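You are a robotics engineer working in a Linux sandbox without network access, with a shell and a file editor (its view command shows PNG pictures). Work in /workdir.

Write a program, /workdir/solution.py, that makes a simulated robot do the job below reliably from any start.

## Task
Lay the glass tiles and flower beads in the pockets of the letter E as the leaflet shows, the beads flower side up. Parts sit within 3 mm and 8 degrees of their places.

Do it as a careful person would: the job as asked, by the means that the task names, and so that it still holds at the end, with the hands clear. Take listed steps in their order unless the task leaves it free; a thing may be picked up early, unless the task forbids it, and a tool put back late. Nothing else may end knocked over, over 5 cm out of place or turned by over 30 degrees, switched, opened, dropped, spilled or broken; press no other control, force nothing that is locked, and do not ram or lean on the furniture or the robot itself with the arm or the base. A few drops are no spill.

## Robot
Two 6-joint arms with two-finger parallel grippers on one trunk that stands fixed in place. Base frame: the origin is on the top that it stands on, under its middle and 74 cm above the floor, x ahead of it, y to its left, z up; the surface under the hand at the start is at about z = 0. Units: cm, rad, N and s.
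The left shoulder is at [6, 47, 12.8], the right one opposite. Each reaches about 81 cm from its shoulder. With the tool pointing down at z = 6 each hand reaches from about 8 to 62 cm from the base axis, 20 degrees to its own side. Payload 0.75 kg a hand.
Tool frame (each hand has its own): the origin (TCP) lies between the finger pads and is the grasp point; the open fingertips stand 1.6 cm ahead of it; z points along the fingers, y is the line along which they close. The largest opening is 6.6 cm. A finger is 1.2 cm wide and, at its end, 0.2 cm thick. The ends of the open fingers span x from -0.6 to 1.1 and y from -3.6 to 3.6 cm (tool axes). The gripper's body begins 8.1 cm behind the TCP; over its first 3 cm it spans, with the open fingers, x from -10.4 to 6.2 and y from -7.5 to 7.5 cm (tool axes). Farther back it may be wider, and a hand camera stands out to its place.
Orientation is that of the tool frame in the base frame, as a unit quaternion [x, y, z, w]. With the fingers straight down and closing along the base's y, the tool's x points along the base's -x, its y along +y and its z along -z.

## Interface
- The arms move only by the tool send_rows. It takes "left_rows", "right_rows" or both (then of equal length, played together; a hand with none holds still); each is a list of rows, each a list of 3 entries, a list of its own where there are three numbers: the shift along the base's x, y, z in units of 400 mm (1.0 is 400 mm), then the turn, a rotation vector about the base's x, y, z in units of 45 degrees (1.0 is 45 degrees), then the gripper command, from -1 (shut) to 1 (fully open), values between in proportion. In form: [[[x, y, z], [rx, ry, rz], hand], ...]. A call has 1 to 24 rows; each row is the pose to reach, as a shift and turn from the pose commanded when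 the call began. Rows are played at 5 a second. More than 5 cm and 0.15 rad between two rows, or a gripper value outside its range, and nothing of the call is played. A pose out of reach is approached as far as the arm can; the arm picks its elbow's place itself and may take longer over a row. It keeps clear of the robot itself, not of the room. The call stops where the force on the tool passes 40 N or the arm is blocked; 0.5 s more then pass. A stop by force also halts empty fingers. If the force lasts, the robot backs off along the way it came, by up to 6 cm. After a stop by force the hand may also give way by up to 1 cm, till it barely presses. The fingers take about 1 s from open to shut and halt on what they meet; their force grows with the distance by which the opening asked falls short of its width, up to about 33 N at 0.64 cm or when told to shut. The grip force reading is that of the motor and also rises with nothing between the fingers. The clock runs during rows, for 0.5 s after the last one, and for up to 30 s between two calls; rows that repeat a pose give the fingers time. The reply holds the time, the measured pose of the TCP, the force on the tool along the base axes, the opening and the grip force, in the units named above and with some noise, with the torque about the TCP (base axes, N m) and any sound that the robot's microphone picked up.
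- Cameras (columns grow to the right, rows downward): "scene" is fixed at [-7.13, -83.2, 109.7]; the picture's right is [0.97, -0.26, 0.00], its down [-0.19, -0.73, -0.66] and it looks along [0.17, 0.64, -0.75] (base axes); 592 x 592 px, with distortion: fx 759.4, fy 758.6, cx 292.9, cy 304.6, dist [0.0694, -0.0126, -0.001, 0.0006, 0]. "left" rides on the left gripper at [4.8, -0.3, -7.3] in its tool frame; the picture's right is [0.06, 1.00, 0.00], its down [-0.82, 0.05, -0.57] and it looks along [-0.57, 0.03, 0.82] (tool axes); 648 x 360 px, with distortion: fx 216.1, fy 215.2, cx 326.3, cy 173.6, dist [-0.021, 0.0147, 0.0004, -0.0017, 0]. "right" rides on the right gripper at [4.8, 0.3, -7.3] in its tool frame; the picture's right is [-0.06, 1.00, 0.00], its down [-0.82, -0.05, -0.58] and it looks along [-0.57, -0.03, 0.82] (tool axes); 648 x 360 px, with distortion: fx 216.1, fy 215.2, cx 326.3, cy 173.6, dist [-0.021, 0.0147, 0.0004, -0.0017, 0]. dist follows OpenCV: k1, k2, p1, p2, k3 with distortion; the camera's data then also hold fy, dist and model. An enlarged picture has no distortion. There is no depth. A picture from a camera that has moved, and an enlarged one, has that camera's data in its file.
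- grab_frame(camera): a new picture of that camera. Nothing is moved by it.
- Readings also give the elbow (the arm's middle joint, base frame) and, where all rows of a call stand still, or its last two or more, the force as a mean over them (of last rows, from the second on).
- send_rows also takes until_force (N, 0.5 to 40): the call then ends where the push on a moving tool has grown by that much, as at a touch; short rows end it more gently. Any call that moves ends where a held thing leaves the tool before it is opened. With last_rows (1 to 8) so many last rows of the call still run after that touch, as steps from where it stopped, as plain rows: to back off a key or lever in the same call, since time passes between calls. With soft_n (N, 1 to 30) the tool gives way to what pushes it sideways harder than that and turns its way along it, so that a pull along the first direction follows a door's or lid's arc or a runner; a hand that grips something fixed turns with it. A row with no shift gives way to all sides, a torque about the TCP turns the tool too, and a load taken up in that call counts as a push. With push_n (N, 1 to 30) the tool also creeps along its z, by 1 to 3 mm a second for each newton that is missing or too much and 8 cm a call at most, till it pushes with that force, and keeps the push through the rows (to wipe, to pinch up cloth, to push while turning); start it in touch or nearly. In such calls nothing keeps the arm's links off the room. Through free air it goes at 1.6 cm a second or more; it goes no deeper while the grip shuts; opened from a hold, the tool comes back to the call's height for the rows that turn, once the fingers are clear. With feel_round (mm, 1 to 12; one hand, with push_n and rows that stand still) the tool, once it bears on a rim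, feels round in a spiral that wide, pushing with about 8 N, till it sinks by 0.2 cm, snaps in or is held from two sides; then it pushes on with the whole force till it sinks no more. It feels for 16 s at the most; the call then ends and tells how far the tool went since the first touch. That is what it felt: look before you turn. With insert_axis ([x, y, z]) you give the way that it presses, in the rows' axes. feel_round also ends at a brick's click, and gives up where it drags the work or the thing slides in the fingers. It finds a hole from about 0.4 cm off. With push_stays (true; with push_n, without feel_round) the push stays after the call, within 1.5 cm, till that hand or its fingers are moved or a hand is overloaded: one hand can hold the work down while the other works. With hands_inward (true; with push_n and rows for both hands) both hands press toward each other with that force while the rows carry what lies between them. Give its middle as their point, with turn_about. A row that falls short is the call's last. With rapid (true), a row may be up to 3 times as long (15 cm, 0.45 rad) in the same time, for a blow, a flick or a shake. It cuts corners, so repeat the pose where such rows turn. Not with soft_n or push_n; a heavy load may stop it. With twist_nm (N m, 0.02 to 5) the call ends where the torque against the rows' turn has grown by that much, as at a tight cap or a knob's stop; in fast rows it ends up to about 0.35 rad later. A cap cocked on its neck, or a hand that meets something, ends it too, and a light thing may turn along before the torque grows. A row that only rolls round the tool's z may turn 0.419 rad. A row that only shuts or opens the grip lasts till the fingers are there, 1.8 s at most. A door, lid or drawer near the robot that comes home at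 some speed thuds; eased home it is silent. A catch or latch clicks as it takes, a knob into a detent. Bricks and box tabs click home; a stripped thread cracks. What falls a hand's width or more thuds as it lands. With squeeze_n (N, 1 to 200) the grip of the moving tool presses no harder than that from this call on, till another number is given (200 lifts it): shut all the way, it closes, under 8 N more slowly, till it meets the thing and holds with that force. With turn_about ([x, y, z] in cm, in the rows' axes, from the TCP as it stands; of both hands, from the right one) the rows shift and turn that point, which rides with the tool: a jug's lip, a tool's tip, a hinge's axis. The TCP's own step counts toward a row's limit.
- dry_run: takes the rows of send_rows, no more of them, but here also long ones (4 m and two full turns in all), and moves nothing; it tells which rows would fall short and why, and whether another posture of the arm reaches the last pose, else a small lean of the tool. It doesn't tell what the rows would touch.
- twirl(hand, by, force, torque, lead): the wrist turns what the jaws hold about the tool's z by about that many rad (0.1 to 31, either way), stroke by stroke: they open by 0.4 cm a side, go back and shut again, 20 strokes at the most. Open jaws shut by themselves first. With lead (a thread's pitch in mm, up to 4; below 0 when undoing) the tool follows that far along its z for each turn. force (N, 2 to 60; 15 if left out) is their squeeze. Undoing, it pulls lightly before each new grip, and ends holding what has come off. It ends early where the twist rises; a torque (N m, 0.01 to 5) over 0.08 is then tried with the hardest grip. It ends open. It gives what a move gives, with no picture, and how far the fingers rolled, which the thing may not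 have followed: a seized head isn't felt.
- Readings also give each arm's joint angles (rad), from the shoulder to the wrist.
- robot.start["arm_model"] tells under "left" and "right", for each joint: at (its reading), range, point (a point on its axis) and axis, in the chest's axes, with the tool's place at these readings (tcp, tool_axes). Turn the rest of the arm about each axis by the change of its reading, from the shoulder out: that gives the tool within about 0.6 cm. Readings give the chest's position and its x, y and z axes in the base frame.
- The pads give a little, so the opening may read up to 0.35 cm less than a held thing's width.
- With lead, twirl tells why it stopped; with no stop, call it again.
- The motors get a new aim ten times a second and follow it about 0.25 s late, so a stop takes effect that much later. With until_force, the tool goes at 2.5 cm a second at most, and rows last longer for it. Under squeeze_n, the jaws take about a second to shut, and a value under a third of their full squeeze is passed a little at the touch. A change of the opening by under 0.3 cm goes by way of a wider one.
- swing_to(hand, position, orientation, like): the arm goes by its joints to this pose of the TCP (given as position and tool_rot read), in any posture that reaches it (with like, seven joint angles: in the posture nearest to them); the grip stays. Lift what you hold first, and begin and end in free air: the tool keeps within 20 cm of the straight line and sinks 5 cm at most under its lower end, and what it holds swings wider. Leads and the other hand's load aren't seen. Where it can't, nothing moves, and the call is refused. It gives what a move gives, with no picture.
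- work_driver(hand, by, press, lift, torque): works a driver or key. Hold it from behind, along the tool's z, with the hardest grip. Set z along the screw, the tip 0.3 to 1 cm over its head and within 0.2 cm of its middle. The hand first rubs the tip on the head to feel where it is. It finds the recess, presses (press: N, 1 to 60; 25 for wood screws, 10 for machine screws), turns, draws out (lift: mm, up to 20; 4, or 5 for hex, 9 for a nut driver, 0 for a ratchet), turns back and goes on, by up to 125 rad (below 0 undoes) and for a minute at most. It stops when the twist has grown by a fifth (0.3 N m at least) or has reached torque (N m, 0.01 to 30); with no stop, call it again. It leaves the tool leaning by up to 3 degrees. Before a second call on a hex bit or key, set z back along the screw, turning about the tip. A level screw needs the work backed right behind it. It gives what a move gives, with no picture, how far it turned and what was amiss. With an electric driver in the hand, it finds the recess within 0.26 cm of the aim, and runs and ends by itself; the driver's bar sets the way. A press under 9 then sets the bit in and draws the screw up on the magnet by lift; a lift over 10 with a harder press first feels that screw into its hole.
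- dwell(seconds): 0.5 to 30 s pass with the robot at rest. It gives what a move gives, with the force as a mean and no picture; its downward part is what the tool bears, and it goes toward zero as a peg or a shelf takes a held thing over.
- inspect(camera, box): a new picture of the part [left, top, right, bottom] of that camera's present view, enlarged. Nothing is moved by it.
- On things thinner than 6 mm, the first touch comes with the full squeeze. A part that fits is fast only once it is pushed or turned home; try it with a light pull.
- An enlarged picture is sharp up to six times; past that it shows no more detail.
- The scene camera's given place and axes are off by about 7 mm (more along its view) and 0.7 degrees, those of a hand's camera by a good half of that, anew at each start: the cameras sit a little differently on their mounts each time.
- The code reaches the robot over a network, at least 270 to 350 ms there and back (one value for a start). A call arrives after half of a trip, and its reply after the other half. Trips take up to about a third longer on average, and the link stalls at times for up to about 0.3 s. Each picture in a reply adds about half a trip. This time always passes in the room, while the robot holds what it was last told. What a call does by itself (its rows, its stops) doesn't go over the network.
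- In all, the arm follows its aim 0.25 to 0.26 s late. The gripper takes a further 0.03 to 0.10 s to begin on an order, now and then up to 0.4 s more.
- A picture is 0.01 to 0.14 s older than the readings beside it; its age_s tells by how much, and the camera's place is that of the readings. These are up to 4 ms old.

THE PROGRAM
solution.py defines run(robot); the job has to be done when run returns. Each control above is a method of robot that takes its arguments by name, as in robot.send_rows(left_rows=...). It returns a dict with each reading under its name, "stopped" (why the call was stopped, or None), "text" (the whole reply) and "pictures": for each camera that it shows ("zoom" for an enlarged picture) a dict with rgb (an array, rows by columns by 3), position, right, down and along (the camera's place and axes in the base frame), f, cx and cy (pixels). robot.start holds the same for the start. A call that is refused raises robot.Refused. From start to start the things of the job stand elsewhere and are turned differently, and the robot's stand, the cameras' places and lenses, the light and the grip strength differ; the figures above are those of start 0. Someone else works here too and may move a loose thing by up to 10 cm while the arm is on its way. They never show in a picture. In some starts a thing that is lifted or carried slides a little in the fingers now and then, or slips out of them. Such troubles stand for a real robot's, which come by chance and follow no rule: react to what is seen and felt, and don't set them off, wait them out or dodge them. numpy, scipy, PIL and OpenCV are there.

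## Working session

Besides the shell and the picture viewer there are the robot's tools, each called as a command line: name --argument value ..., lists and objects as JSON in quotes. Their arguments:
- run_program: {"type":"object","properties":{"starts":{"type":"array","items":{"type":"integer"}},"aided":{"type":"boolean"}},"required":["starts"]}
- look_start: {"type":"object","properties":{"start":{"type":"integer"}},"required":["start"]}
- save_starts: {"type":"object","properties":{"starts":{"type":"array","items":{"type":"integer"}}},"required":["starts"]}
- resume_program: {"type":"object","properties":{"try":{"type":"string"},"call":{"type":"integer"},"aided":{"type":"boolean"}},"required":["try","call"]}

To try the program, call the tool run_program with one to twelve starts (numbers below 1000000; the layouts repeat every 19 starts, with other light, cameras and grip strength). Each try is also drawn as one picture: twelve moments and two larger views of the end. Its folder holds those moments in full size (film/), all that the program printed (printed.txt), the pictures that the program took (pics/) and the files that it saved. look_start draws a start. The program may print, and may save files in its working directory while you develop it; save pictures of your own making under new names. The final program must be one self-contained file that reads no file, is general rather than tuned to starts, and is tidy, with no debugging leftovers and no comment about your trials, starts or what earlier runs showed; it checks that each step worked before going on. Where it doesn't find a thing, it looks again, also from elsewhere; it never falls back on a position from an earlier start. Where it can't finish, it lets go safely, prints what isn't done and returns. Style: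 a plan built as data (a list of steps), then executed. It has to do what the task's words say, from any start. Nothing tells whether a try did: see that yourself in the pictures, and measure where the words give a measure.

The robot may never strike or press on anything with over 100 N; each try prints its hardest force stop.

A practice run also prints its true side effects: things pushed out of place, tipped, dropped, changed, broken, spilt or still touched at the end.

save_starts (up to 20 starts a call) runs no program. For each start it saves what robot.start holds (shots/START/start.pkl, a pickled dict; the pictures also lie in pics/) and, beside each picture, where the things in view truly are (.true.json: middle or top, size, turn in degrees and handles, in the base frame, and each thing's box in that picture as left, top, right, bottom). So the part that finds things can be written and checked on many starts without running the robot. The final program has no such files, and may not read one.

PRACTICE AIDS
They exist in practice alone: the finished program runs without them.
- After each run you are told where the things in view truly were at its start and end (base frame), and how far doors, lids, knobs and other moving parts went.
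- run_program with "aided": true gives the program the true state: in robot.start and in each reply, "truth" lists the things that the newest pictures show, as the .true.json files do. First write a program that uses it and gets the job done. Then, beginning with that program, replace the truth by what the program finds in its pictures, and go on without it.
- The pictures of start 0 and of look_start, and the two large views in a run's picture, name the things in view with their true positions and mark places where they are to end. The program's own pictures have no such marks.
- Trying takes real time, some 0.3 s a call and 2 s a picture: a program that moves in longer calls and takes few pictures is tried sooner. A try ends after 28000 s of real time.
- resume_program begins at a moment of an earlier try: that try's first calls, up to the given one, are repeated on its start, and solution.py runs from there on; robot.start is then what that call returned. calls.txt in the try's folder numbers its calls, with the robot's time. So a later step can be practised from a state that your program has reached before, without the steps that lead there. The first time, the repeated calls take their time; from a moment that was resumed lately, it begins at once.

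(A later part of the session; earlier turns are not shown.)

```bash
cd /workdir && cat dev/p3_models.py dev/p3b_parts.py
```

```text
# ------------------------------------------------------------------ the letter

SQUARE = np.array([(-1, -1, 0), (1, -1, 0), (1, 1, 0), (-1, 1, 0)], float)
POCKETS = [(row, col) for row in range(7) for col in range(4) if col == 0 or row % 3 == 0]
LETTER_TOP, POCKET_HALF, POCKET_DEPTH = 2.5, 1.2, 0.45
OUTLINE = np.array([(-6.6, -11.1, 0), (6.6, -11.1, 0), (6.6, -6.9, 0), (-2.4, -6.9, 0), (-2.4, -2.1, 0),
                    (6.6, -2.1, 0), (6.6, 2.1, 0), (-2.4, 2.1, 0), (-2.4, 6.9, 0), (6.6, 6.9, 0),
                    (6.6, 11.1, 0), (-6.6, 11.1, 0)])


def pocket_at(pocket):
    """The middle of a pocket's rim in the letter's frame, whose origin is the middle of its top."""
    return np.array([-4.5 + 3 * pocket[1], 9.0 - 3 * pocket[0], 0])


def seat_in_letter(pocket):
    return shift(*pocket_at(pocket) - [0, 0, POCKET_DEPTH])


LETTER_BARS = [np.array([(x, y, z) for x in xs for y in ys for z in (-LETTER_TOP, 0)])
               for xs, ys in (((-6.6, -2.4), (-11.1, 11.1)), ((-6.6, 6.6), (-11.1, -6.9)),
                              ((-6.6, 6.6), (-2.1, 2.1)), ((-6.6, 6.6), (6.9, 11.1)))]
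OUTER_EDGES = along(OUTLINE, 0.3, 0.2)
LETTER_EDGES = np.vstack([OUTER_EDGES] + [along(pocket_at(p) + POCKET_HALF * SQUARE[::-1], 0.3, 0.25) for p in POCKETS])


def letter_edges(T, filled):
    """The crisp edges: rims whose wall is turned away, and the end of the pale band on the outer walls."""
    camera = inv(T)[:3, 3]
    view = camera - LETTER_EDGES[:, :3]
    facing = (view * np.cross(LETTER_EDGES[:, 3:], [0, 0, 1])).sum(1) / norm(view, axis=1)
    band = OUTER_EDGES[facing[:len(OUTER_EDGES)] > 0.2] - [0, 0, 0.55, 0, 0, 0]
    edges = np.vstack([LETTER_EDGES[facing < 0], band[::2]])
    for pocket in filled:
        for z in (0.1, 0.45, 0.8):
            sight = edges[:, :3] + (camera - edges[:, :3]) * (z - edges[:, 2:3]) / (camera[2] - edges[:, 2:3])
            edges = edges[np.abs(sight - pocket_at(pocket))[:, :2].max(1) > POCKET_HALF + 0.1]
    return edges


def looked_at(letter):
    """The point of the letter that lies about in the middle of the picture."""
    aim = inv(letter) @ shift(0, -0.2 * letter[2, 3], letter[2, 3])
    return shift(*np.clip(aim[:2, 3], [-6, -10], [6, 10]))


def fit_letter(pic, guess, doubt, hidden, filled=()):
    """The letter's pose in the camera's frame, looked for within doubt cm of a guess."""
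    pivot = looked_at(guess)
    per_cm = pic.f / norm((guess @ pivot)[:3, 3])
    step, careful = max(0.2, doubt / 10), doubt > 0.7
    poses = nearby(guess @ pivot, (doubt, doubt, 0, 0.11 * careful), (step, step, 1, 0.05))[0] @ inv(pivot)
    edges = letter_edges(guess, filled)
    scores = score_poses(pic, poses, edges[::2], max(1.5, 0.8 * step * per_cm), 0.4, True, hidden)
    sigma = [2, 2, 1, 0.08, 0.08, 0.1] if careful else [1, 1, 0.5, 0.015, 0.015, 0.03]
    ranges = [max(least, r * per_cm) for least, r in ((3, 0.4), (3, 0.25), (3, 0.15), (3, 0.08), (2, 0), (2, 0))]
    model = partial(letter_edges, filled=filled)
    fits = [fit_edges(pic, guess, model, sigma, ranges[2:], 0.1, True, hidden)]
    for _ in range(4 if careful else 1):
        start = poses[np.argmax(scores)]
        scores[norm(poses[:, :3, 3] - start[:3, 3], axis=1) < 0.6] = -1
        fits.append(fit_edges(pic, start, model, sigma, ranges, 0.1, True, hidden))
    return max(fits, key=lambda fit: fit.found * fit.share)


def seek_letter(pic, guess, doubt, hidden, filled=()):
    """As fit_letter, but also at other heights and tilts, for a camera whose own pose is in doubt."""
    pivot, fits = looked_at(guess), []
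    for roll, pitch, height in sorted(grid(*3 * [(0, 1, -1)]), key=norm):
        start = guess @ pivot @ twist([0, 0, 0.8 * height, 0.055 * roll, 0.055 * pitch, 0]) @ inv(pivot)
        fits.append(fit_letter(pic, start, doubt, hidden, filled))
        if fits[-1].share > 0.85:
            break
    return max(fits, key=lambda fit: fit.found * fit.share)


# ------------------------------------------------------------------ the leaflet
# It leans back on a prop. Its frame lies in the middle of its front edge, with x to its back.

LEAFLET_HALF, LEAFLET_DEEP, LEAFLET_HIGH, LEAFLET_RUN = 21.0, 19.3, 26.4, 15.25
LEAFLET = np.array([(0, 1, 0), (0, -1, 0), (LEAFLET_RUN, -1, LEAFLET_HIGH), (LEAFLET_RUN, 1, LEAFLET_HIGH),
                    (LEAFLET_DEEP, 1, 0), (LEAFLET_DEEP, -1, 0)]) * [1, LEAFLET_HALF, 1]


def fit_leaflet(pic, guess, doubt, hidden):
    """The leaflet's pose in the camera's frame, looked for within doubt cm of a guess."""
    edges, per_cm = along(LEAFLET[:4], 0.7, 0.5), pic.f / norm(guess[:3, 3])
    poses = nearby(guess, (doubt, doubt, 0, doubt / 50), (1.2, 1.5, 1, 0.05))[0]
    scores, fits = score_poses(pic, poses, edges[::3], per_cm, 0.6, True, hidden), []
    ranges = [max(least, r * per_cm) for least, r in ((4, 1.8), (3, 1.0), (3, 0.5), (2, 0), (2, 0))]
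    for _ in range(5):
        start = poses[np.argmax(scores)]
        scores[norm(poses[:, :3, 3] - start[:3, 3], axis=1) < 2.5] = -1
        fits.append(fit_edges(pic, start, lambda T: edges, [3, 3, 0.2, 0.01, 0.01, 0.1], ranges, 0.1, True, hidden))
    return max(fits, key=lambda fit: fit.found * fit.share)


# ------------------------------------------------------------------ the fingers
# The tip frame has the tool's axes and lies in the middle between the two fingertips.

TIP = shift(0.45, 0, 1.55)


def finger_outline(width):
    """Both fingertips' outline as the hand's camera sees it, with the background on the left."""
    line = np.array([(0.8, 0.81, -1.5), (0.5, 0.146, 0), (0.5, 0, 0), (-0.5, 0, 0), (-1.05, 0.156, -1.5)])
    line[:, 1] += width / 2 - 0.02
    return np.vstack([along(side, 0.08, 0.06, closed=False) for side in (line[::-1], line * [1, -1, 1])])


def finger_bodies(width):
    """Corners of the two fingers and their roots."""
    blade = [(x, y, 0) for x in (-0.5, 0.5) for y in (0, 0.15)] + [(x, y, -4.5) for x in (-2.15, 1.4) for y in (0.47, 2.2)]
    root = [(x, y, -4.4) for x in (-2.2, 1.0) for y in (0.5, 4.6)] + [(x, y, -6.2) for x in (-2.5, 1.4) for y in (0.5, 5)]
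    return [(np.array(body) + [0, width / 2, 0]) * [1, side, 1] for body in (blade, root) for side in (1, -1)]


def fit_fingers(pic, guess, width):
    """The tip frame in the camera's frame, from the fingertips' outline."""
    edges = finger_outline(width)
    spots = np.arange(-1.2, 1.21, 0.12)
    poses = np.array([shift(*g) @ guess for g in grid(spots, spots, spots[::2])])
    start = poses[np.argmax(score_poses(pic, poses, edges[::3], 0.012 * pic.f, 0.5, True))]
    return fit_edges(pic, start, lambda T: edges, [1, 1, 1, .004, .004, .006], (12, 8, 5, 3, 2), 0.08, True)



# ------------------------------------------------------------------ the parts

PART_HALF, PART_HIGH = 1.1, 1.2
HUES = {'red': 0, 'yellow': 48, 'green': 153, 'blue': 218, 'purple': 275}
BEADS = ('red', 'blue')


def circle(count):
    angles = (np.arange(count) + 0.5) * 2 * np.pi / count
    return np.c_[np.cos(angles), np.sin(angles), np.zeros(count)]


class Shape:
    """A prism with bevelled edges. Its frame lies in the middle of its underside; sunk in a pocket, it shows no foot."""

    def __init__(self, outline, bevel, margin, drawing=np.zeros((0, 6)), sunk=False):
        self.sunk = self if sunk else Shape(outline, bevel, margin, drawing, True)
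        self.round = len(outline) > 4
        self.period = np.pi / 4 if self.round else np.pi / 2
        shoulder, top = PART_HIGH - bevel, PART_HALF - bevel
        self.corners = np.vstack([outline * PART_HALF, outline * PART_HALF + [0, 0, PART_HIGH]])
        ring = along(outline, 0.12, margin)
        rings = [np.c_[ring[:, :3] * half + [0, 0, z], ring[:, 3:]]
                 for half, z in ((PART_HALF, shoulder if sunk else bevel), (PART_HALF, shoulder), (top, PART_HIGH))]
        side = np.cross(ring[:, 3:], [0, 0, 1])
        slope = (side + [0, 0, 1]) / np.sqrt(2)
        up = np.tile([0, 0, 1], (len(side), 1))
        foot, middle, rim = (ring[:, :3] for ring in rings)
        self.lines = np.c_[np.vstack(rings), np.vstack([side, slope, up])]
        self.drawing = np.c_[drawing + [0, 0, PART_HIGH, 0, 0, 0], up[:1].repeat(len(drawing), 0)]
        self.skin = np.vstack([np.c_[0.3 * foot + 0.7 * middle, side], np.c_[(middle + rim) / 2, slope],
                               np.c_[rim * [0.8, 0.8, 1], up]])

    @staticmethod
    def facing(T, rows):
        """The rows of position and, last, face normal whose face is turned to the camera."""
        view = inv(T)[:3, 3] - rows[:, :3]
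        return rows[(view * rows[:, -3:]).sum(1) > 0.12 * norm(view, axis=1)]

    def edges(self, T):
        return self.facing(T, self.lines)[:, :6]

    def details(self, T):
        """The edges together with those of the drawing on top."""
        return self.facing(T, np.vstack([self.lines, self.drawing]))[:, :6]

    def outline(self, T):
        """The edges that border on the background."""
        rings = self.lines.reshape(3, -1, 9)
        shown = ((inv(T)[:3, 3] - rings[..., :3]) * rings[..., 6:]).sum(-1) > 0
        return rings[np.argmax(shown, 0), np.arange(rings.shape[1]), :6]


PETAL_RING, PLAIN_FLOWER = 0.495, 0.6
FLOWER = np.vstack([along(0.153 * circle(8) + PETAL_RING * rot_z(k * np.pi / 4)[:, 0], 1, 0) for k in range(8)]
                   + [along(0.25 * circle(12), 1, 0)])
TILE, BEAD = Shape(SQUARE, 0.135, 0.12), Shape(circle(48), 0.088, 0, FLOWER)


def shape_of(colour):
    return BEAD if colour in BEADS else TILE


def colour_names(image):
    """The colour of each pixel. Grey counts as white, and wood has no name."""
    hue, saturation, _ = cv2.split(cv2.cvtColor(np.float32(image), cv2.COLOR_RGB2HSV))
    names = np.array(list(HUES))[np.argmin(np.abs(wrap(hue[..., None] - list(HUES.values()), 360)), -1)]
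    names[(14 < hue) & (hue < 41) & (saturation < 0.68)] = ''
    names[saturation < np.where((12 < hue) & (hue < 70), 0.38, 0.2)] = 'white'
    return names


def colour_of(rgb):
    """The colour of a set of pixels, judged by the most saturated: glare only bleaches."""
    rgb = rgb.astype(float) + 12
    saturation = 1 - rgb.min(1) / rgb.max(1)
    strong = np.median((rgb / rgb.max(1, keepdims=True))[saturation >= np.quantile(saturation, 0.7)], 0)
    return str(colour_names([[strong]])[0, 0])


def part_colour(pic, T, shape, hidden):
    uv = pic.pixels(carry(T, shape.facing(T, shape.skin)[:, :3]))
    uv = uv[pic.inside(uv) & (sample(hidden, uv) == 0)]
    return colour_of(sample(cv2.blur(pic.rgb, (2, 2)), uv)) if len(uv) > 10 else ''


def petals(pic, T):
    """A complex number: how plainly eight petals show on a bead's top, and eight times their turn."""
    ring = circle(64)
    light = sample(pic.log, pic.pixels(carry(T, PETAL_RING * ring + [0, 0, PART_HIGH])))[:, 1]
    waves = (ring[:, 0] + 1j * ring[:, 1]) ** np.arange(4, 16)[:, None] @ light / len(ring)
    return waves[4] / (norm(waves) + 0.005)


def face_up(pic, T, shape):
    """Whether a bead shows its flower. A tile is alike on both sides."""
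    return not shape.round or abs(petals(pic, T)) > PLAIN_FLOWER


def fit_part(pic, guess, shape, spans, sigma, hidden):
    """A part's pose in the camera's frame, looked for within spans (x, y, height, turn) of a guess."""
    per_cm = pic.f / norm(guess[:3, 3])
    turning = np.array([1, 1, 1, not shape.round])
    sigma = np.r_[sigma[:5], 1e-4 if shape.round else sigma[5]]
    steps = max(0.09, spans[0] / 9) * np.array([1, 1, 5, 1.2])
    poses, offsets = nearby(guess, spans * turning, steps)
    scores = np.zeros(len(poses))
    for turn in np.unique(offsets[:, 3]):
        same = offsets[:, 3] == turn
        scores[same] = score_poses(pic, poses[same], shape.outline(guess @ flat(0, 0, 0, turn))[::2],
                                   max(1.5, steps[0] * per_cm), 0.4, hidden=hidden)
    fine, fits = max(1.0, 0.03 * per_cm), []
    for _ in range(3):
        best = np.argmax(scores)
        scores[np.abs((offsets - offsets[best]) / steps).max(1) < 1.5] = -1
        close, shifts = nearby(poses[best], np.minimum(1.01 * steps, np.add(spans, 0.01)) * turning, steps / [3, 3, 3, 2])
        marks = score_poses(pic, close, shape.edges(poses[best])[::2], 1.3 * fine, 0.2, hidden=hidden)
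        for height in np.unique(shifts[:, 2]):
            start = close[np.argmax(np.where(shifts[:, 2] == height, marks, -1))]
            fits.append(fit_edges(pic, start, shape.edges, sigma, (2 * fine, 2, 2), 0.02, hidden=hidden))
    return max(fits, key=lambda fit: fit.score)


def fit_held(pic, seen, shape, hidden):
    """The pose of a part that may have slid or swung between the fingers since it was last seen."""
    fine, starts = max(1.0, 0.03 * pic.f / norm(seen[:3, 3])), []
    pinch = shift(z=0.9)
    slides = np.array([shift(x, 0, z) for x, z in grid(*2 * [np.arange(-0.64, 0.65, 0.08)])])
    for swing in np.radians(np.arange(-6, 7) * (7 if shape.round else 4)):
        swung = seen @ pinch @ pose(rot_y(swing)) @ inv(pinch)
        scores = score_poses(pic, swung @ slides, shape.details(swung)[::2], 1.6 * fine, 0.2, hidden=hidden)
        starts.append((scores.max() - 0.1 * abs(swing), swung @ slides[np.argmax(scores)]))
    ranges = (3 * fine, 2 * fine, 2, 2)
    fits = [fit_edges(pic, start, shape.details, (0.3, 0.1, 0.3, 0.01, 0.1, 0.05), ranges, 0.02, hidden=hidden)
            for _, start in sorted(starts, key=lambda pair: -pair[0])[:5]]
    fits = [fit for fit in fits if norm(((fit.pose - seen) @ pinch)[:3, 3]) < 0.8]
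    unmoved = fit_edges(pic, seen, shape.details, (0.1, 0.05, 0.1, 0.01, 0.03, 0.03), ranges, 0.02, hidden=hidden)
    return max(fits + [unmoved], key=lambda fit: fit.score + 0.07 * (fit is unmoved))


def fit_seated(pic, seat, shape, hidden):
    """The fit of a part that lies flat in a pocket, or None if it looks as if one side rested on the rim."""
    fine, model, turning = max(1.0, 0.03 * pic.f / norm(seat[:3, 3])), shape.sunk.edges, not shape.round
    sigma, tilted = (0.1, 0.1, 0.03, 0.005, 0.005, 0.05 if turning else 1e-4), []
    for angle in np.arange(8) * np.pi / 4:
        guess = seat @ twist([0, 0, PART_HIGH + POCKET_DEPTH / 2, *0.23 * rot_z(angle)[0]]) @ shift(z=-PART_HIGH)
        poses = nearby(guess, (0.5, 0.5, 0, 0.13 * turning), (0.06, 0.06, 1, 0.06))[0]
        tilted.append(poses[np.argmax(score_poses(pic, poses, model(guess), 1.3 * fine, 0.2, hidden=hidden))])
    lying = nearby(seat, (0.08, 0.08, 0, 0.05 * turning), (0.07, 0.07, 1, 0.04))[0]
    lying, tilted = (max((fit_edges(pic, start, model, sigma, (2, 2, 2), 0.02, hidden=hidden) for start in starts),
                         key=lambda fit: fit.score) for starts in (lying, tilted))
    DEV['seat'] = (lying.score, lying.score - tilted.score, 0)  # DEV
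    return lying if lying.score > tilted.score + 0.025 else None


def fit_anyhow(pic, middle, shape, hidden):
    """Likely poses in the camera's frame of a part that lies near a line of sight, at any height and tilt."""
    per_cm, starts = pic.f / norm(middle[:3, 3]), []
    places = nearby(middle, (0.91, 0.91, 1.81, 0), (0.15, 0.15, 0.45, 1))[0]
    for tilt in np.radians([0, 14, 30, 60, 90]):
        for turn in np.arange(0, 2 * np.pi if tilt else shape.period, np.radians(30 if shape.round else 15)):
            attitude = pose(rot_z(turn) @ rot_y(tilt)) @ shift(z=-PART_HIGH / 2)
            camera = inv(middle @ attitude)[:3, 3]
            if camera[2] > 0.3 * norm(camera):
                scores = score_poses(pic, places @ attitude, shape.edges(middle @ attitude)[::3], 0.1 * per_cm, 0.3, hidden=hidden)
                starts.append((scores.max() - 0.03 * tilt, places[np.argmax(scores)] @ attitude))
    ranges = [max(2, reach * per_cm) for reach in (0.2, 0.14, 0.1, 0.06, 0, 0)]
    return [fit_edges(pic, start, shape.edges, (0.5, 0.5, 0.5, 0.15, 0.15, 1e-4 if shape.round else 0.15), ranges, 0.02, hidden=hidden)
            for _, start in sorted(starts, key=lambda pair: -pair[0])[:24]]


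# ------------------------------------------------------------------ searching the table

TRAY_HALF, TRAY_HIGH = 9.3, 0.87


class Overview:
    """A picture laid out on a level plane over the table, with the cells that it shows clearly."""

    def __init__(self, pic, z, cell, hidden):
        xs, ys = np.arange(-16, 72, cell), np.arange(-64, 64, cell)
        self.cell, self.points = cell, grid(xs, ys, [z]).reshape(len(xs), len(ys), 3)
        local = carry(inv(pic.pose), self.points)
        uv, distance = pic.pixels(local), norm(local, axis=-1)
        self.seen = (pic.inside(uv) & (local[..., 2] > 1) & (sample(hidden, uv) == 0)
                     & (pic.pose[2, 3] - z > 0.36 * distance) & (pic.f > 4 * distance))
        self.soft = sample(pic.soft, uv)

    def disc(self, radius):
        return cv2.getStructuringElement(cv2.MORPH_ELLIPSE, (2 * round(radius / self.cell) + 1,) * 2)

    def shows(self, xy, radius):
        return bool(self.seen[norm(self.points[..., :2] - xy[:2], axis=-1) < radius].all())

    def spots(self):
        """Places and colours of the part-sized patches that differ from the ground all round them."""
        log = np.log(cv2.blur(self.soft, (round(1.0 / self.cell),) * 2))
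        solid = cv2.erode(self.seen.astype(np.uint8), self.disc(0.6)) > 0
        light = log.mean(-1)
        tint, steps = log - light[..., None], []
        for step in np.round(circle(16)[:, :2] * 2.6 / self.cell).astype(int):
            beside = [np.roll(layer, step, (0, 1)) for layer in (tint, light, solid)]
            change = norm(tint - beside[0], axis=-1) + 0.5 * np.maximum(light - beside[1], 0)
            steps.append(np.where(beside[2], change, np.inf))
        steps = np.sort(steps, 0)
        standing_out = np.where(solid & np.isfinite(steps[9]), steps[2], 0)
        count, labels = cv2.connectedComponents((standing_out > 0.16).astype(np.uint8))
        found = []
        for label in range(1, count):
            strength = standing_out[labels == label].max()
            patch = (labels == label) & (standing_out > 0.5 * strength)
            middle, area = self.points[patch].mean(0), patch.sum() * self.cell ** 2
            near = self.soft[self.seen & (norm(self.points - middle, axis=-1) < 1.1)] - 15
            colour = colour_of(near) if area > 1.2 and len(near) else ''
            if colour and (colour != 'white' or (strength > 0.2 and 2.2 < area < 8 and np.median(near) > 90)):
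                found.append((middle[:2], colour))
        return found

    def patches(self, colour, near):
        """The likeliest places for a part of a known colour near a point, whatever it lies on."""
        match = (colour_names(self.soft) == colour) & self.seen & (self.soft.max(-1) > 30)
        if colour == 'white' and match.any():
            pale = self.soft.min(-1)
            bright = pale > max(120, 0.66 * np.quantile(pale[self.seen], 0.995))
            match = cv2.morphologyEx(np.uint8(match & bright), cv2.MORPH_OPEN, self.disc(0.8))
        inner, outer = (cv2.filter2D(np.float32(match), -1, disc / disc.sum()) for disc in (self.disc(0.9), self.disc(2.4)))
        likely = np.where(inner > 0.4, 2 + inner - 0.7 * outer - 0.02 * norm(self.points - near, axis=-1), 0)
        found = []
        while likely.max() > 0 and len(found) < 3:
            found.append(self.points[np.unravel_index(np.argmax(likely), likely.shape)])
            likely[norm(self.points - found[-1], axis=-1) < 2.2] = 0
        return found

    def tray_beside(self, xy):
        """The pose of a wooden tray that stands beside a place, fitted by its nearest corner, or None."""
        red, _, blue = np.log(self.soft[self.seen]).T
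        wood = 2.5 * red - 1.5 * blue
        offsets = self.points[self.seen] - [*xy, 0]
        near = np.abs(norm(offsets[:, :2], axis=1) - 4.2) < 2.6
        votes = np.tanh((wood[near] - np.quantile(wood, 0.15) - 0.95) / 0.2)
        bins, found = np.arange(-7, 7.01, self.cell), []
        for yaw in np.radians(np.arange(0, 360, 3)):
            x, y, _ = (offsets[near] @ rot_z(yaw)).T
            area = np.histogram2d(x, y, (bins, bins), weights=votes)[0].cumsum(0).cumsum(1)
            corner = bins[1:][list(np.unravel_index(np.argmax(area), area.shape))]
            found.append((area.max(), corner.min(), flat(*xy, 0, yaw) @ shift(*corner - TRAY_HALF)))
        area, depth, tray = max(found, key=lambda match: match[0])
        return tray if area * self.cell ** 2 > 6 and depth < 0 and np.mean(votes < -0.9) > 0.3 else None

    def plain(self, xy):
        """Whether the ground round a place is in view and all of one kind."""
        near = norm(self.points[..., :2] - xy, axis=-1) < 3.0
        log = np.log(cv2.blur(self.soft, (3, 3))[near])
        return bool(self.seen[near].all() and np.ptp(log - log.mean(1, keepdims=True), axis=0).max() < 0.12)


def letter_guesses(pic, hidden):
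    """The likeliest poses of the letter in a picture, at any place and turn."""
    view = Overview(pic, LETTER_TOP, 0.3, hidden)
    pale, seen = np.log(view.soft[..., 2]), view.seen.astype(np.float32)
    detail = [cv2.GaussianBlur(pale * seen, (0, 0), size) / (cv2.GaussianBlur(seen, (0, 0), size) + 1e-6) for size in (1, 5)]
    image = (np.tanh((detail[0] - detail[1]) / 0.2) * seen).astype(np.float32)
    guesses = []
    for yaw in np.radians(np.arange(0, 360, 4)):
        drawing = np.zeros((95, 95), np.float32)
        for corners, shade in [(OUTLINE, 1)] + [(pocket_at(p) + POCKET_HALF * SQUARE, 0.3) for p in POCKETS]:
            cells = (corners @ rot_z(yaw).T)[:, 1::-1] / view.cell + 47
            cv2.fillPoly(drawing, [np.round(16 * cells).astype(np.int32)], shade, shift=4)
        match = cv2.filter2D(image, -1, cv2.GaussianBlur(drawing, (0, 0), 1) - cv2.GaussianBlur(drawing, (0, 0), 5))
        best = np.unravel_index(np.argmax(match), match.shape)
        guesses.append((match[best], flat(*view.points[best], yaw)))
    chosen = []
    for _, guess in sorted(guesses, key=lambda pair: -pair[0]):
        if all(np.abs(untwist(inv(guess) @ other) * [1, 1, 1, 9, 9, 9]).max() > 1.5 for other in chosen):
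            chosen.append(guess)
    return chosen[:4]
```

```bash
cd /workdir && cat dev/p4_arm.py dev/p5_table.py
```

```text
# ------------------------------------------------------------------ the arms

UPPER_ARM, FOREARM, HAND, ELBOW_BEND = 30.59, 30.0, 19.97, 0.196
JOINT_LOW = np.array([-2.9, -1.7, ELBOW_BEND + 0.3, -2.9, 0.3, -2.9])
JOINT_HIGH = np.array([2.9, 1.19, 3.05, 2.9, 2.15, 2.9])
VIEW_ERRORS = np.array([0.08, 0.08, 0.05, 0.003, 0.003, 0.008])
USUAL_ERRORS = np.array([0.014, 0.008, 0.008, 0.025, 0.025, 0.07, 0.1, 0.1, 0.1, 0.006, 0.006, 0.006])
WIDEST, SHUT = 6.6, 0.0
WIDE_BOX, CLOSE_BOX, AHEAD_BOX = [114, 0, 534, 233], [204, 60, 444, 193], [204, 12, 444, 145]


class Trouble(Exception):
    """Something did not go as planned, and the step has to be taken afresh."""


def between(a, b, longest):
    """Evenly spaced poses after a, up to b."""
    move, turn = b[:3, 3] - a[:3, 3], rotvec(b[:3, :3] @ a[:3, :3].T)
    count = int(max(norm(move) / longest, norm(turn) / 0.148)) + 1
    return [pose(Rotation.from_rotvec(turn * s).as_matrix() @ a[:3, :3], a[:3, 3] + move * s)
            for s in np.arange(1, count + 1) / count]


class Arm:
    """One arm. Poses are those of the tip frame, corrected by the arm's calibration."""

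    def __init__(self, robot, side):
        self.robot, self.side, self.sign = robot, side, 1 if side == 'right' else -1
        self.reading = robot.start
        model, chest = robot.start['arm_model'][side], np.array(robot.start['chest position'])
        self.shoulder = chest + model['point'][1]
        tool = pose(Rotation.from_matrix(np.transpose(model['tool_axes'])).as_matrix(), chest + model['tcp'])
        self.tool_in_camera = inv(Picture(robot.start['pictures'][side]).pose) @ tool
        self.tip_in_camera = self.tool_in_camera @ TIP
        self.errors, self.views, self.letter = np.zeros(12), [], None
        self.slack = np.zeros(6)
        self.aimed_axes = tool[:3, :3]
        self.opening = self.width = WIDEST

    # kinematics

    def forward(self, q):
        waist, upper, fore = rot_z(self.sign * q[0]), q[1] + ELBOW_BEND, q[1] + q[2]
        R = waist @ rot_y(fore) @ rot_z(self.sign * q[3]) @ rot_y(q[4]) @ rot_z(self.sign * q[5])
        wrist = UPPER_ARM * rot_y(upper)[:, 2] + FOREARM * rot_y(fore)[:, 2]
        return pose(R, self.shoulder + waist @ wrist + HAND * R[:, 2])

    def joints(self, tool):
        x, y, z = wrist = tool[:3, 3] - HAND * tool[:3, 2] - self.shoulder
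        waist = np.arctan2(y, x)
        elbow = np.arccos(np.clip((wrist @ wrist - UPPER_ARM ** 2 - FOREARM ** 2) / (2 * UPPER_ARM * FOREARM), -1, 1))
        upper = np.arctan2(np.hypot(x, y), z) - np.arctan2(FOREARM * np.sin(elbow), UPPER_ARM + FOREARM * np.cos(elbow))
        M = (rot_z(waist) @ rot_y(upper + elbow)).T @ tool[:3, :3]
        return np.array([self.sign * waist, upper - ELBOW_BEND, elbow + ELBOW_BEND, self.sign * np.arctan2(M[1, 2], M[0, 2]),
                         np.arccos(np.clip(M[2, 2], -1, 1)), self.sign * np.arctan2(M[2, 1], -M[2, 0])])

    def tip_from(self, tool, errors=None):
        """Where the fingertips truly are when the tool is read at this pose."""
        errors = self.errors if errors is None else errors
        q = self.joints(tool)
        return self.forward(q + errors[:6]) @ inv(self.forward(q)) @ tool @ TIP @ twist(errors[6:])

    def tool_for(self, tip):
        tool = tip @ inv(TIP)
        for _ in range(3):
            tool = tip @ inv(self.tip_from(tool)) @ tool
        return tool

    def strain(self, tip):
        """How awkward a pose is: it grows as the arm stretches and the wrist rolls. Out of reach it is infinite."""
        q = self.joints(tip @ inv(TIP)) - self.errors[:6]
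        if np.any((q < JOINT_LOW) | (q > JOINT_HIGH)):
            return np.inf
        return 4 * max(0, JOINT_LOW[2] + 0.35 - q[2]) + 0.15 * q[5] ** 2 + 0.3 * q[3] ** 2

    def polar(self, tip):
        """A pose as distance and bearing from the shoulder, height, turn from that bearing, and lean."""
        x, y = (tip[:3, 3] - self.shoulder)[:2]
        axis = rot_z(-yaw_of(tip)) @ tip[:3, 2]
        bearing = np.arctan2(y, x)
        return np.array([np.hypot(x, y), bearing, tip[2, 3], wrap(yaw_of(tip) - bearing), np.arctan2(axis[0], -axis[2])])

    def from_polar(self, out, bearing, z, turn, lean):
        return pointing([*self.shoulder[:2] + out * rot_z(bearing)[:2, 0], z], bearing + turn, lean)

    # readings

    def tool(self):
        return pose(Rotation.from_quat(self.reading[self.side + '_tool_rot']).as_matrix(),
                    self.reading[self.side + '_position'])

    def tip(self):
        return self.tip_from(self.tool())

    def holding(self):
        return self.opening == SHUT and self.width > 0.8

    def look(self, box):
        """An enlarged picture from the hand's camera, with its calibrated pose."""
        reply = self.robot.inspect(camera=self.side, box=box)
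        pic = Picture(reply['pictures']['zoom'])
        pic.tool = pic.pose @ self.tool_in_camera
        pic.pose = self.tip_from(pic.tool) @ inv(self.tip_in_camera)
        pic.fingers = [carry(self.tip_in_camera, body) for body in finger_bodies(self.width)]
        keep(pic, self, reply)  # DEV
        return pic

    # motion

    def dead_band(self, tool):
        """How far each joint trails its aim because of friction."""
        out = norm((tool[:3, 3] - self.shoulder)[:2])
        return np.array([2.2, 0.3 * out, 7.0, 2.5, 3.0, 2.0]) / 1000

    def aim(self):
        return pose(self.aimed_axes, self.forward(self.joints(self.tool()) + self.slack)[:3, 3])

    def rows(self, base, aims):
        grip, rows, last = 2 * self.opening / WIDEST - 1, [], np.zeros(3)
        for T in aims:
            turn = rotvec(T[:3, :3] @ base[:3, :3].T)
            last = turn if norm(turn - last) < np.pi else turn * (1 - 2 * np.pi / norm(turn))
            rows.append([((T[:3, 3] - base[:3, 3]) / 40).tolist(), (last / (np.pi / 4)).tolist(), grip])
        return {self.side + '_rows': rows}

    def can_follow(self, tips):
        """Whether the robot can pass these poses without meeting itself."""
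        picks = np.unique(np.linspace(0, len(tips) - 1, 24).round().astype(int))
        try:
            reply = self.robot.dry_run(**self.rows(self.aim(), [self.tool_for(tips[k]) for k in picks]))
        except self.robot.Refused:
            return False
        if 'every row is in reach' not in reply['text']: log('dry', reply['text'][:300])  # DEV
        return 'every row is in reach' in reply['text']

    def send(self, aims, touching=False):
        """Play tool poses, and keep track of where in its dead band each joint stands."""
        before, last, slack = self.joints(self.tool()), self.aim(), self.slack
        first, loaded = self.joints(last), self.holding() and self.width < 2.6
        self.reading = self.robot.send_rows(**self.rows(last, aims))
        self.width = self.reading[self.side + '_grip_width']
        DEV['clock'] = self.reading['clock']  # DEV
        band = self.dead_band(self.tool()) + 0.03 * touching
        if np.abs(self.joints(aims[-1]) - first).max() < 0.15:
            slack = np.clip(slack + self.joints(aims[-1]) - first - (self.joints(self.tool()) - before), -band, band)
        else:
            for a, b in zip([last] + aims, aims):
                slack = np.clip(slack + self.joints(b) - self.joints(a), -band, band)
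        self.slack, self.aimed_axes = slack, aims[-1][:3, :3]
        short = np.abs(untwist(inv(aims[-1]) @ self.tool()) / [3, 3, 3, 0.09, 0.09, 0.09]).max() > 1
        stopped = self.reading['stopped']
        if short or stopped:
            log('SHORT', untwist(inv(aims[-1]) @ self.tool()), stopped, self.reading['text'][:300])  # DEV
            if not stopped:
                self.reading = self.robot.send_rows(**self.rows(aims[-1], aims[-2::-1] + [last]))
            self.aimed_axes, self.slack = self.tool()[:3, :3], np.zeros(6)
            raise Trouble(stopped or 'the hand did not get where it was sent')
        if loaded and not self.holding():
            raise Trouble('the part has slipped out')

    def step(self, tip, turn=False, touching=False):
        """A short straight move; without turn the hand keeps the axes that it was last told."""
        start, goal = self.aim(), self.tool_for(tip)
        now = self.joints(self.tool())
        axes = goal[:3, :3] @ self.tool()[:3, :3].T @ start[:3, :3] if turn else start[:3, :3]
        band, aim, wanted = self.dead_band(goal), pose(axes, goal[:3, 3]), (goal @ TIP)[:3, 3]
        bias = now + self.slack - self.joints(start)
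        miss = (self.forward(now) @ TIP)[:3, 3] - (self.tool() @ TIP)[:3, 3]
        trials = []
        for _ in range(40):
            asked = self.joints(aim) + bias
            short = wanted + miss - (self.forward(np.clip(now, asked - band, asked + band)) @ TIP)[:3, 3]
            trials.append((norm(short), aim))
            aim = pose(axes, np.clip(aim[:3, 3] + 0.8 * short, goal[:3, 3] - 2, goal[:3, 3] + 2))
        aim = min(trials, key=lambda trial: trial[0])[1]
        aims = between(start, aim, 1.5)[:23]
        self.send(aims + aims[-1:], touching)
        log('   step', (tip[:3, 3] - self.tip()[:3, 3]) * 10, 'turn' * bool(turn), 'touch' * bool(touching))  # DEV

    def settle(self, tip, across, up, tries):
        """Step until the fingertips are this near to their place."""
        for _ in range(tries):
            miss = tip[:3, 3] - self.tip()[:3, 3]
            if norm(miss[:2]) < across and abs(miss[2]) < up:
                break
            self.step(tip)

    def follow(self, tips):
        """Move along a chain of tip poses."""
        aims = [self.tool_for(tip) for tip in tips + tips[-1:]]
        while aims:
            rows = [self.aim()]
            while aims and len(rows) < 22 and norm(rotvec(rows[-1][:3, :3] @ rows[0][:3, :3].T)) < 2.4:
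                rows += between(rows[-1], aims.pop(0), 4.9)
            self.send(rows[1:25])

    def sweep(self, goal):
        """Swing straight to a polar pose, high above the table."""
        start = self.polar(self.tip())
        self.follow([self.from_polar(*start + share * (goal - start)) for share in np.linspace(0.1, 1, 10)])

    def grip(self, opening):
        self.opening = opening
        self.send([self.aim()] * 2, touching=True)

    def still_holding(self):
        """Read the fingers afresh."""
        self.width = self.robot.dwell(seconds=0.5)[self.side + '_grip_width']
        return self.holding()


def fit_errors(arms, letter):
    """Fit the arms' errors to their views of the letter. Gives the letter's pose, or None if the views disagree."""
    def misses(x):
        back, errors = inv(flat(x[0], x[1], LETTER_TOP, x[2])), x[3:].reshape(len(arms), -1)
        offs = [untwist(back @ arm.tip_from(tool, own) @ inv(arm.tip_in_camera) @ seen)
                for arm, own in zip(arms, errors) for tool, seen in arm.views]
        return np.r_[(offs / VIEW_ERRORS).ravel(), (errors / USUAL_ERRORS).ravel()]
    first = np.r_[letter[:2, 3], yaw_of(letter), np.ravel([arm.errors for arm in arms])]
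    best = least_squares(misses, first, x_scale=np.r_[1, 1, 0.1, np.tile(USUAL_ERRORS, len(arms))])
    log('calibrate', len(arms), best.x[:3], best.x[3:].reshape(len(arms), -1)[:, :6].ravel() * 1000, np.abs(best.fun).max())  # DEV
    if np.abs(best.fun).max() > 6:
        return None
    for arm, own in zip(arms, best.x[3:].reshape(len(arms), -1)):
        arm.errors = own
    return flat(best.x[0], best.x[1], LETTER_TOP, best.x[2])


# ------------------------------------------------------------------ what stands on the table

GRIP_HEIGHT, CRUISE = 0.62, 5.8
ROOMY, NARROW = 3.7, 2.9
LEAN_RANGE = np.radians([-33, 43])
ROBOT_BODY = [((0, 0, -9), (0, 0, 1), 4.6), ((0, 0, 5), (-12, 0, 56), 2.6),
              ((6, 47, 0), (6, 47, 13), 7.0), ((6, -47, 0), (6, -47, 13), 7.0)]


class Part:
    """A loose part. Until it is measured from close by, its turn is unknown and its colour a guess."""

    def __init__(self, colour, at):
        self.colour, self.pose, self.measured, self.failures = colour, at, False, 0
        self.tray = None       # the pose of a tray that stands beside it
        self.shunned = []      # the yaws of the holds that have failed on it
        self.seen = None       # its pose in the frame of the camera that measured it last
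        self.arm = None        # the arm that holds it
        self.astray = False    # whether it has fallen, and may lie tilted or on the letter
        self.upright = True    # whether any flower is on top
        self.ready = False     # whether it is held so that it can go straight into its pocket

    @property
    def shape(self):
        return shape_of(self.colour)

    @property
    def held(self):
        """Its pose in the tip frame of the hand that holds it."""
        return inv(self.arm.tip_in_camera) @ self.seen

    @property
    def lean(self):
        """The lean of the holding hand at which it is level."""
        return np.arctan2(-self.held[0, 2], -self.held[2, 2])

    def held_well(self):
        """Whether the hand stays clear of the letter when it sets the part into a pocket."""
        lowest = carry(inv(self.held), hand_points(2 * PART_HALF)[0])[:, 2].min()
        return lowest > POCKET_DEPTH - 0.2 and LEAN_RANGE[0] - 0.08 < self.lean < LEAN_RANGE[1]

    def shuns(self, hold):
        """How often the fingers have failed to close on it from about this direction."""
        return sum(abs(wrap(yaw_of(hold.tip) - yaw, np.pi)) < 0.6 for yaw in self.shunned)

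    def distance(self, xy):
        return norm(self.pose[:2, 3] - xy[:2])


@lru_cache
def hand_points(opening):
    """Points on the fingers, the camera and the gripper's body in the tip frame, and the room that each wants."""
    fingers = [(x, side * (opening / 2 + y), -back) for back in (0, 0.4, 0.9, 1.5, 2.2, 3, 4.5, 7) for side in (1, -1)
               for x in (-0.5 - 0.37 * back, 0, 0.5 + 0.2 * back) for y in (0.1 * back, 0.15 + 0.455 * back)]
    body = grid(np.linspace(-10.85, 5.75, 7), np.linspace(-7.5, 7.5, 5), [-9.65])
    camera = [(x, y, z) for x, z in ((6.3, -7.5), (7.7, -9.55)) for y in (-2.3, 0, 2.3)]
    points = np.vstack([fingers, camera, body, body[::2] - [0, 0, 4], body[::2] * [0.7, 0.7, 2.3]])
    return points, np.minimum(0.3 - 0.12 * points[:, 2], 1.5)


def grip_pose(place, yaw, lean):
    """Where the fingertips go to hold a part whose underside is at this place."""
    centre = carry(place, [0, 0, PART_HIGH / 2])
    return pointing(centre + [0, 0, GRIP_HEIGHT - PART_HIGH / 2 + 0.25 * abs(np.sin(lean))], yaw, lean)


class Table:
    """What is known of the letter, the leaflet and the parts."""

    def __init__(self):
        self.letter = self.leaflet = None
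        self.loose, self.filled = [], []

    def seat(self, pocket):
        """The pose of a part that sits in a pocket."""
        return self.letter @ seat_in_letter(pocket)

    def holds(self, pocket, place):
        """Whether a part at this place sits in a pocket."""
        offset = inv(self.seat(pocket)) @ place
        return norm(offset[:3, 3]) < 0.3 and tilt_of(offset) < 0.09

    def can_lie(self, place, shape):
        """Whether a part could lie like this: neither in the air, nor inside the letter or a part in its pocket."""
        middle = carry(inv(self.letter) @ place, [0, 0, PART_HIGH / 2])
        return (-0.5 < carry(place, shape.corners)[:, 2].min() < LETTER_TOP + (0.3 if tilt_of(place) > 0.09 else 1.1)
                and not any(np.all((bar.min(0) < middle) & (middle < bar.max(0) - [0, 0, 0.3])) for bar in LETTER_BARS)
                and all(norm(middle - pocket_at(pocket)) > 1 for pocket in self.filled))

    def places(self, colour):
        """The poses of the parts of a colour that are in their pockets or have been measured on the table."""
        return ([self.seat(pocket) for pocket in self.filled if COLOURS[pocket] == colour]
                + [part.pose for part in self.loose if part.colour == colour and part.measured])

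    def from_letter(self, spot):
        return norm(np.maximum(np.abs(carry(inv(self.letter), spot))[:2] - OUTLINE.max(0)[:2], 0))

    def room(self, spot):
        """The distance from a point on the table to the nearest part or to the letter."""
        return min([self.from_letter(spot) + PART_HALF] + [part.distance(spot) for part in self.loose])

    def covered(self, pic, letter=True):
        """The pixels in which no loose part is looked for."""
        camera = inv(pic.pose)
        bodies = [carry(camera @ self.leaflet, LEAFLET + np.sign(LEAFLET - [5, 0, 0]) * [0.7, 1.2, 1.2])]
        bodies += [carry(camera, 1.1 * radius * circle(12) + centre)
                   for a, b, radius in ROBOT_BODY for centre in np.linspace(a, b, 24) if centre[2] > -1]
        if letter:
            bodies += [carry(camera @ self.letter, bar + 0.3 * np.sign(bar - bar.mean(0))) for bar in LETTER_BARS]
            bodies += [carry(camera @ self.seat(pocket), 1.2 * TILE.corners) for pocket in self.filled]
        return pic.mask(bodies + pic.fingers, 3)

    def strays(self, pic, colour, near):
        """Points on the lines of sight on which a picture may show a part of this colour that is not accounted for."""
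        known = [carry(inv(pic.pose) @ place, 1.05 * TILE.corners) for place in self.places(colour)]
        return Overview(pic, LETTER_TOP, 0.2, self.covered(pic, letter=False) | pic.mask(known)).patches(colour, near)

    def obstacles(self, but=None, letter=True):
        """A function that tells how badly a hand lacks room: 0 not at all, 1 when it touches something."""
        boxes = [(self.letter @ shift(*bar.mean(0)), np.ptp(bar, axis=0) / 2) for bar in LETTER_BARS if letter]
        boxes += [(self.seat(pocket), (PART_HALF, PART_HALF, PART_HIGH)) for pocket in self.filled]
        boxes += [(part.pose, (PART_HALF, PART_HALF, PART_HIGH) if part.measured else (1.3, 1.3, 1.4))
                  for part in self.loose if part is not but]
        boxes.append((np.eye(4), (200, 200, 0)))
        if but and but.tray is not None:
            boxes.append((but.tray, (TRAY_HALF, TRAY_HALF, TRAY_HIGH + but.pose[2, 3])))
        frames, halves = np.array([inv(T) for T, _ in boxes]), np.array([half for _, half in boxes])
        slope = np.array([-LEAFLET_HIGH, LEAFLET_RUN]) / np.hypot(LEAFLET_HIGH, LEAFLET_RUN)
        leaflet = inv(self.leaflet)

        def lack(tip, opening):
            points, wanted = hand_points(opening)
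            points = carry(tip, points)
            beyond = np.abs(points @ frames[:, :3, :3].transpose(0, 2, 1) + frames[:, None, :3, 3]) - halves[:, None]
            gaps = [(norm(np.maximum(beyond, 0), axis=-1) + np.minimum(beyond.max(-1), 0)).min(0)]
            x, y, z = carry(leaflet, points).T
            gaps.append(np.max([slope @ [x, z], np.abs(y) - LEAFLET_HALF, x - LEAFLET_DEEP, z - LEAFLET_HIGH], 0) - 0.5)
            for a, b, radius in ROBOT_BODY:
                axis = np.subtract(b, a)
                foot = a + np.clip((points - a) @ axis / (axis @ axis), 0, 1)[:, None] * axis
                gaps.append(np.maximum(norm(points - foot, axis=1) - radius, -0.15))
            gap = np.min(gaps, 0)
            return max(0, np.max(1 - gap / np.where(gap > 0, wanted, 0.3)))
        return lack


# ------------------------------------------------------------------ choosing poses and routes

LEANS = {np.radians(degrees): cost for degrees, cost in
         ((0, 0), (12, 0.6), (-12, 0.7), (22, 1.5), (-22, 1.6), (32, 3.0), (-32, 3.0))}
RELAY_COST, NO_WAY = 6.0, 1000.0
Hold = namedtuple('Hold', 'cost arm tip lean opening')


def pose_cost(arm, tip, opening, lack):
    strain = max(arm.strain(tip), arm.strain(shift(z=max(CRUISE - tip[2, 3], 0)) @ tip))
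    if np.isinf(strain):
        return np.inf
    tight = lack(tip, opening)
    return strain + 4 * tight ** 2 if tight < 1.7 else np.inf


def rated(arm, tip, lean, lack):
    """A hold with its cost, and with the opening that leaves the fingers enough room."""
    cost, opening = pose_cost(arm, tip, ROOMY, lack), ROOMY
    if cost > 1.2 and np.isfinite(arm.strain(tip)):
        cost, opening = min((cost, opening), (pose_cost(arm, tip, NARROW, lack) + 0.6, NARROW))
    return Hold(cost + LEANS.get(lean, 0) / 2, arm, tip, lean, opening)


def easiest(options):
    return sorted((hold for hold in options if np.isfinite(hold.cost)), key=lambda hold: hold.cost)


def turns(period):
    return np.arange(0, 2 * np.pi - 0.01, period)


def holds(arms, place, period, lack):
    """Every way to have the fingers round a part at this place, the easiest first."""
    return easiest(rated(arm, grip_pose(place, yaw_of(place) + turn, lean), lean, lack)
                   for arm, lean, turn in product(arms, LEANS, turns(period)))


def puts(part, place, lack, tilt=0.0):
    """Every way to have a held part on a place, level or tilted, the easiest first."""
    resting = pose(rot_y(tilt), (0, 0, -carry(pose(rot_y(tilt)), part.shape.corners)[:, 2].min()))
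    return easiest(rated(part.arm, place @ flat(0, 0, 0, turn) @ resting @ inv(part.held), None, lack)
                   for turn in turns(part.shape.period))


def pairs(picks, drops):
    """The picks and drops that suit each other, with their cost, the easiest first."""
    return sorted(((pick.cost + drop.cost, pick, drop) for pick, drop in product(picks, drops)
                   if pick.arm is drop.arm and pick.lean == drop.lean), key=lambda pair: pair[0])


def effort(picks, drops):
    """The cost of the best way from a place to a pocket, with or without a stop on the table."""
    if not picks or not drops:
        return NO_WAY
    return min([picks[0].cost + drops[0].cost + RELAY_COST] + [cost for cost, _, _ in pairs(picks, drops)[:1]])


def routes(arm, goal, lack):
    """Chains of poses to a goal: up, round the shoulder and down. The roomiest comes first."""
    start, end = arm.polar(arm.tip()), arm.polar(goal)
    near = norm((arm.tip() - goal)[:2, 3]) < 12
    found = []
    for lift, (inner, outer) in product((0, 7, 15), ((0, 99), (22, 99), (22, 40), (26, 26))):
        raised = [np.r_[p[:2], max(p[2], CRUISE + lift), p[3:]] for p in (start, end)]
        drawn = [np.r_[np.clip(p[0], inner, outer), p[1:]] for p in raised]
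        corners, chain, aloft = [start, raised[0], drawn[0], drawn[1], raised[1], end], [], []
        for leg, (a, b) in enumerate(zip(corners, corners[1:])):
            d = b - a
            size = max(norm([d[0], d[1] * max(a[0], b[0]), d[2]]) / 4.4, np.hypot(d[1] + d[3], d[4]) / 0.14)
            if size > 0.05:
                poses = [arm.from_polar(*a + d * s) for s in np.linspace(0, 1, int(size) + 2)[1:]]
                chain += poses + poses[-1:]
                aloft += poses if 0 < leg < 4 else []
        if all(np.isfinite(arm.strain(tip)) for tip in aloft):
            tight = max([lack(shift(z=-0.7) @ tip, max(arm.opening, 2.2)) for tip in aloft[:-1]], default=0)
            found.append((5 * tight + 0.02 * len(chain), chain[:-1] or [goal]))
            if tight == 0 and (near or len(found) > 3):
                break
    return [chain for cost, chain in sorted(found, key=lambda route: route[0]) if cost < 10]


def viewpoints(arm, target, height, turn, lack):
    """Poses from which the hand's camera sees a point, the easiest first."""
    x, y = (target - arm.shoulder)[:2]
    found = []
    for lean, more, lift in product(np.radians([0, 15, -15, 30, -30]), (0, 0.5, -0.5, 1.2, -1.2, 2, -2), (0, 5)):
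        hand = pointing([0, 0, height + lift], np.arctan2(y, x) + turn + more, lean)
        camera, sight = (hand @ inv(arm.tip_in_camera))[:3, 3], hand[:3, :3] @ [-0.2, 0, 1]
        tip = shift(*(target - camera - sight * (target[2] - camera[2]) / sight[2])) @ hand
        cost = pose_cost(arm, tip, WIDEST, lack) + 2 * abs(lean) + abs(more) + 0.15 * lift
        found.append((cost + 0.3 * max(0, 20 - arm.polar(tip)[0]), tip))
    return [view for view in sorted(found, key=lambda view: view[0]) if np.isfinite(view[0])]
```

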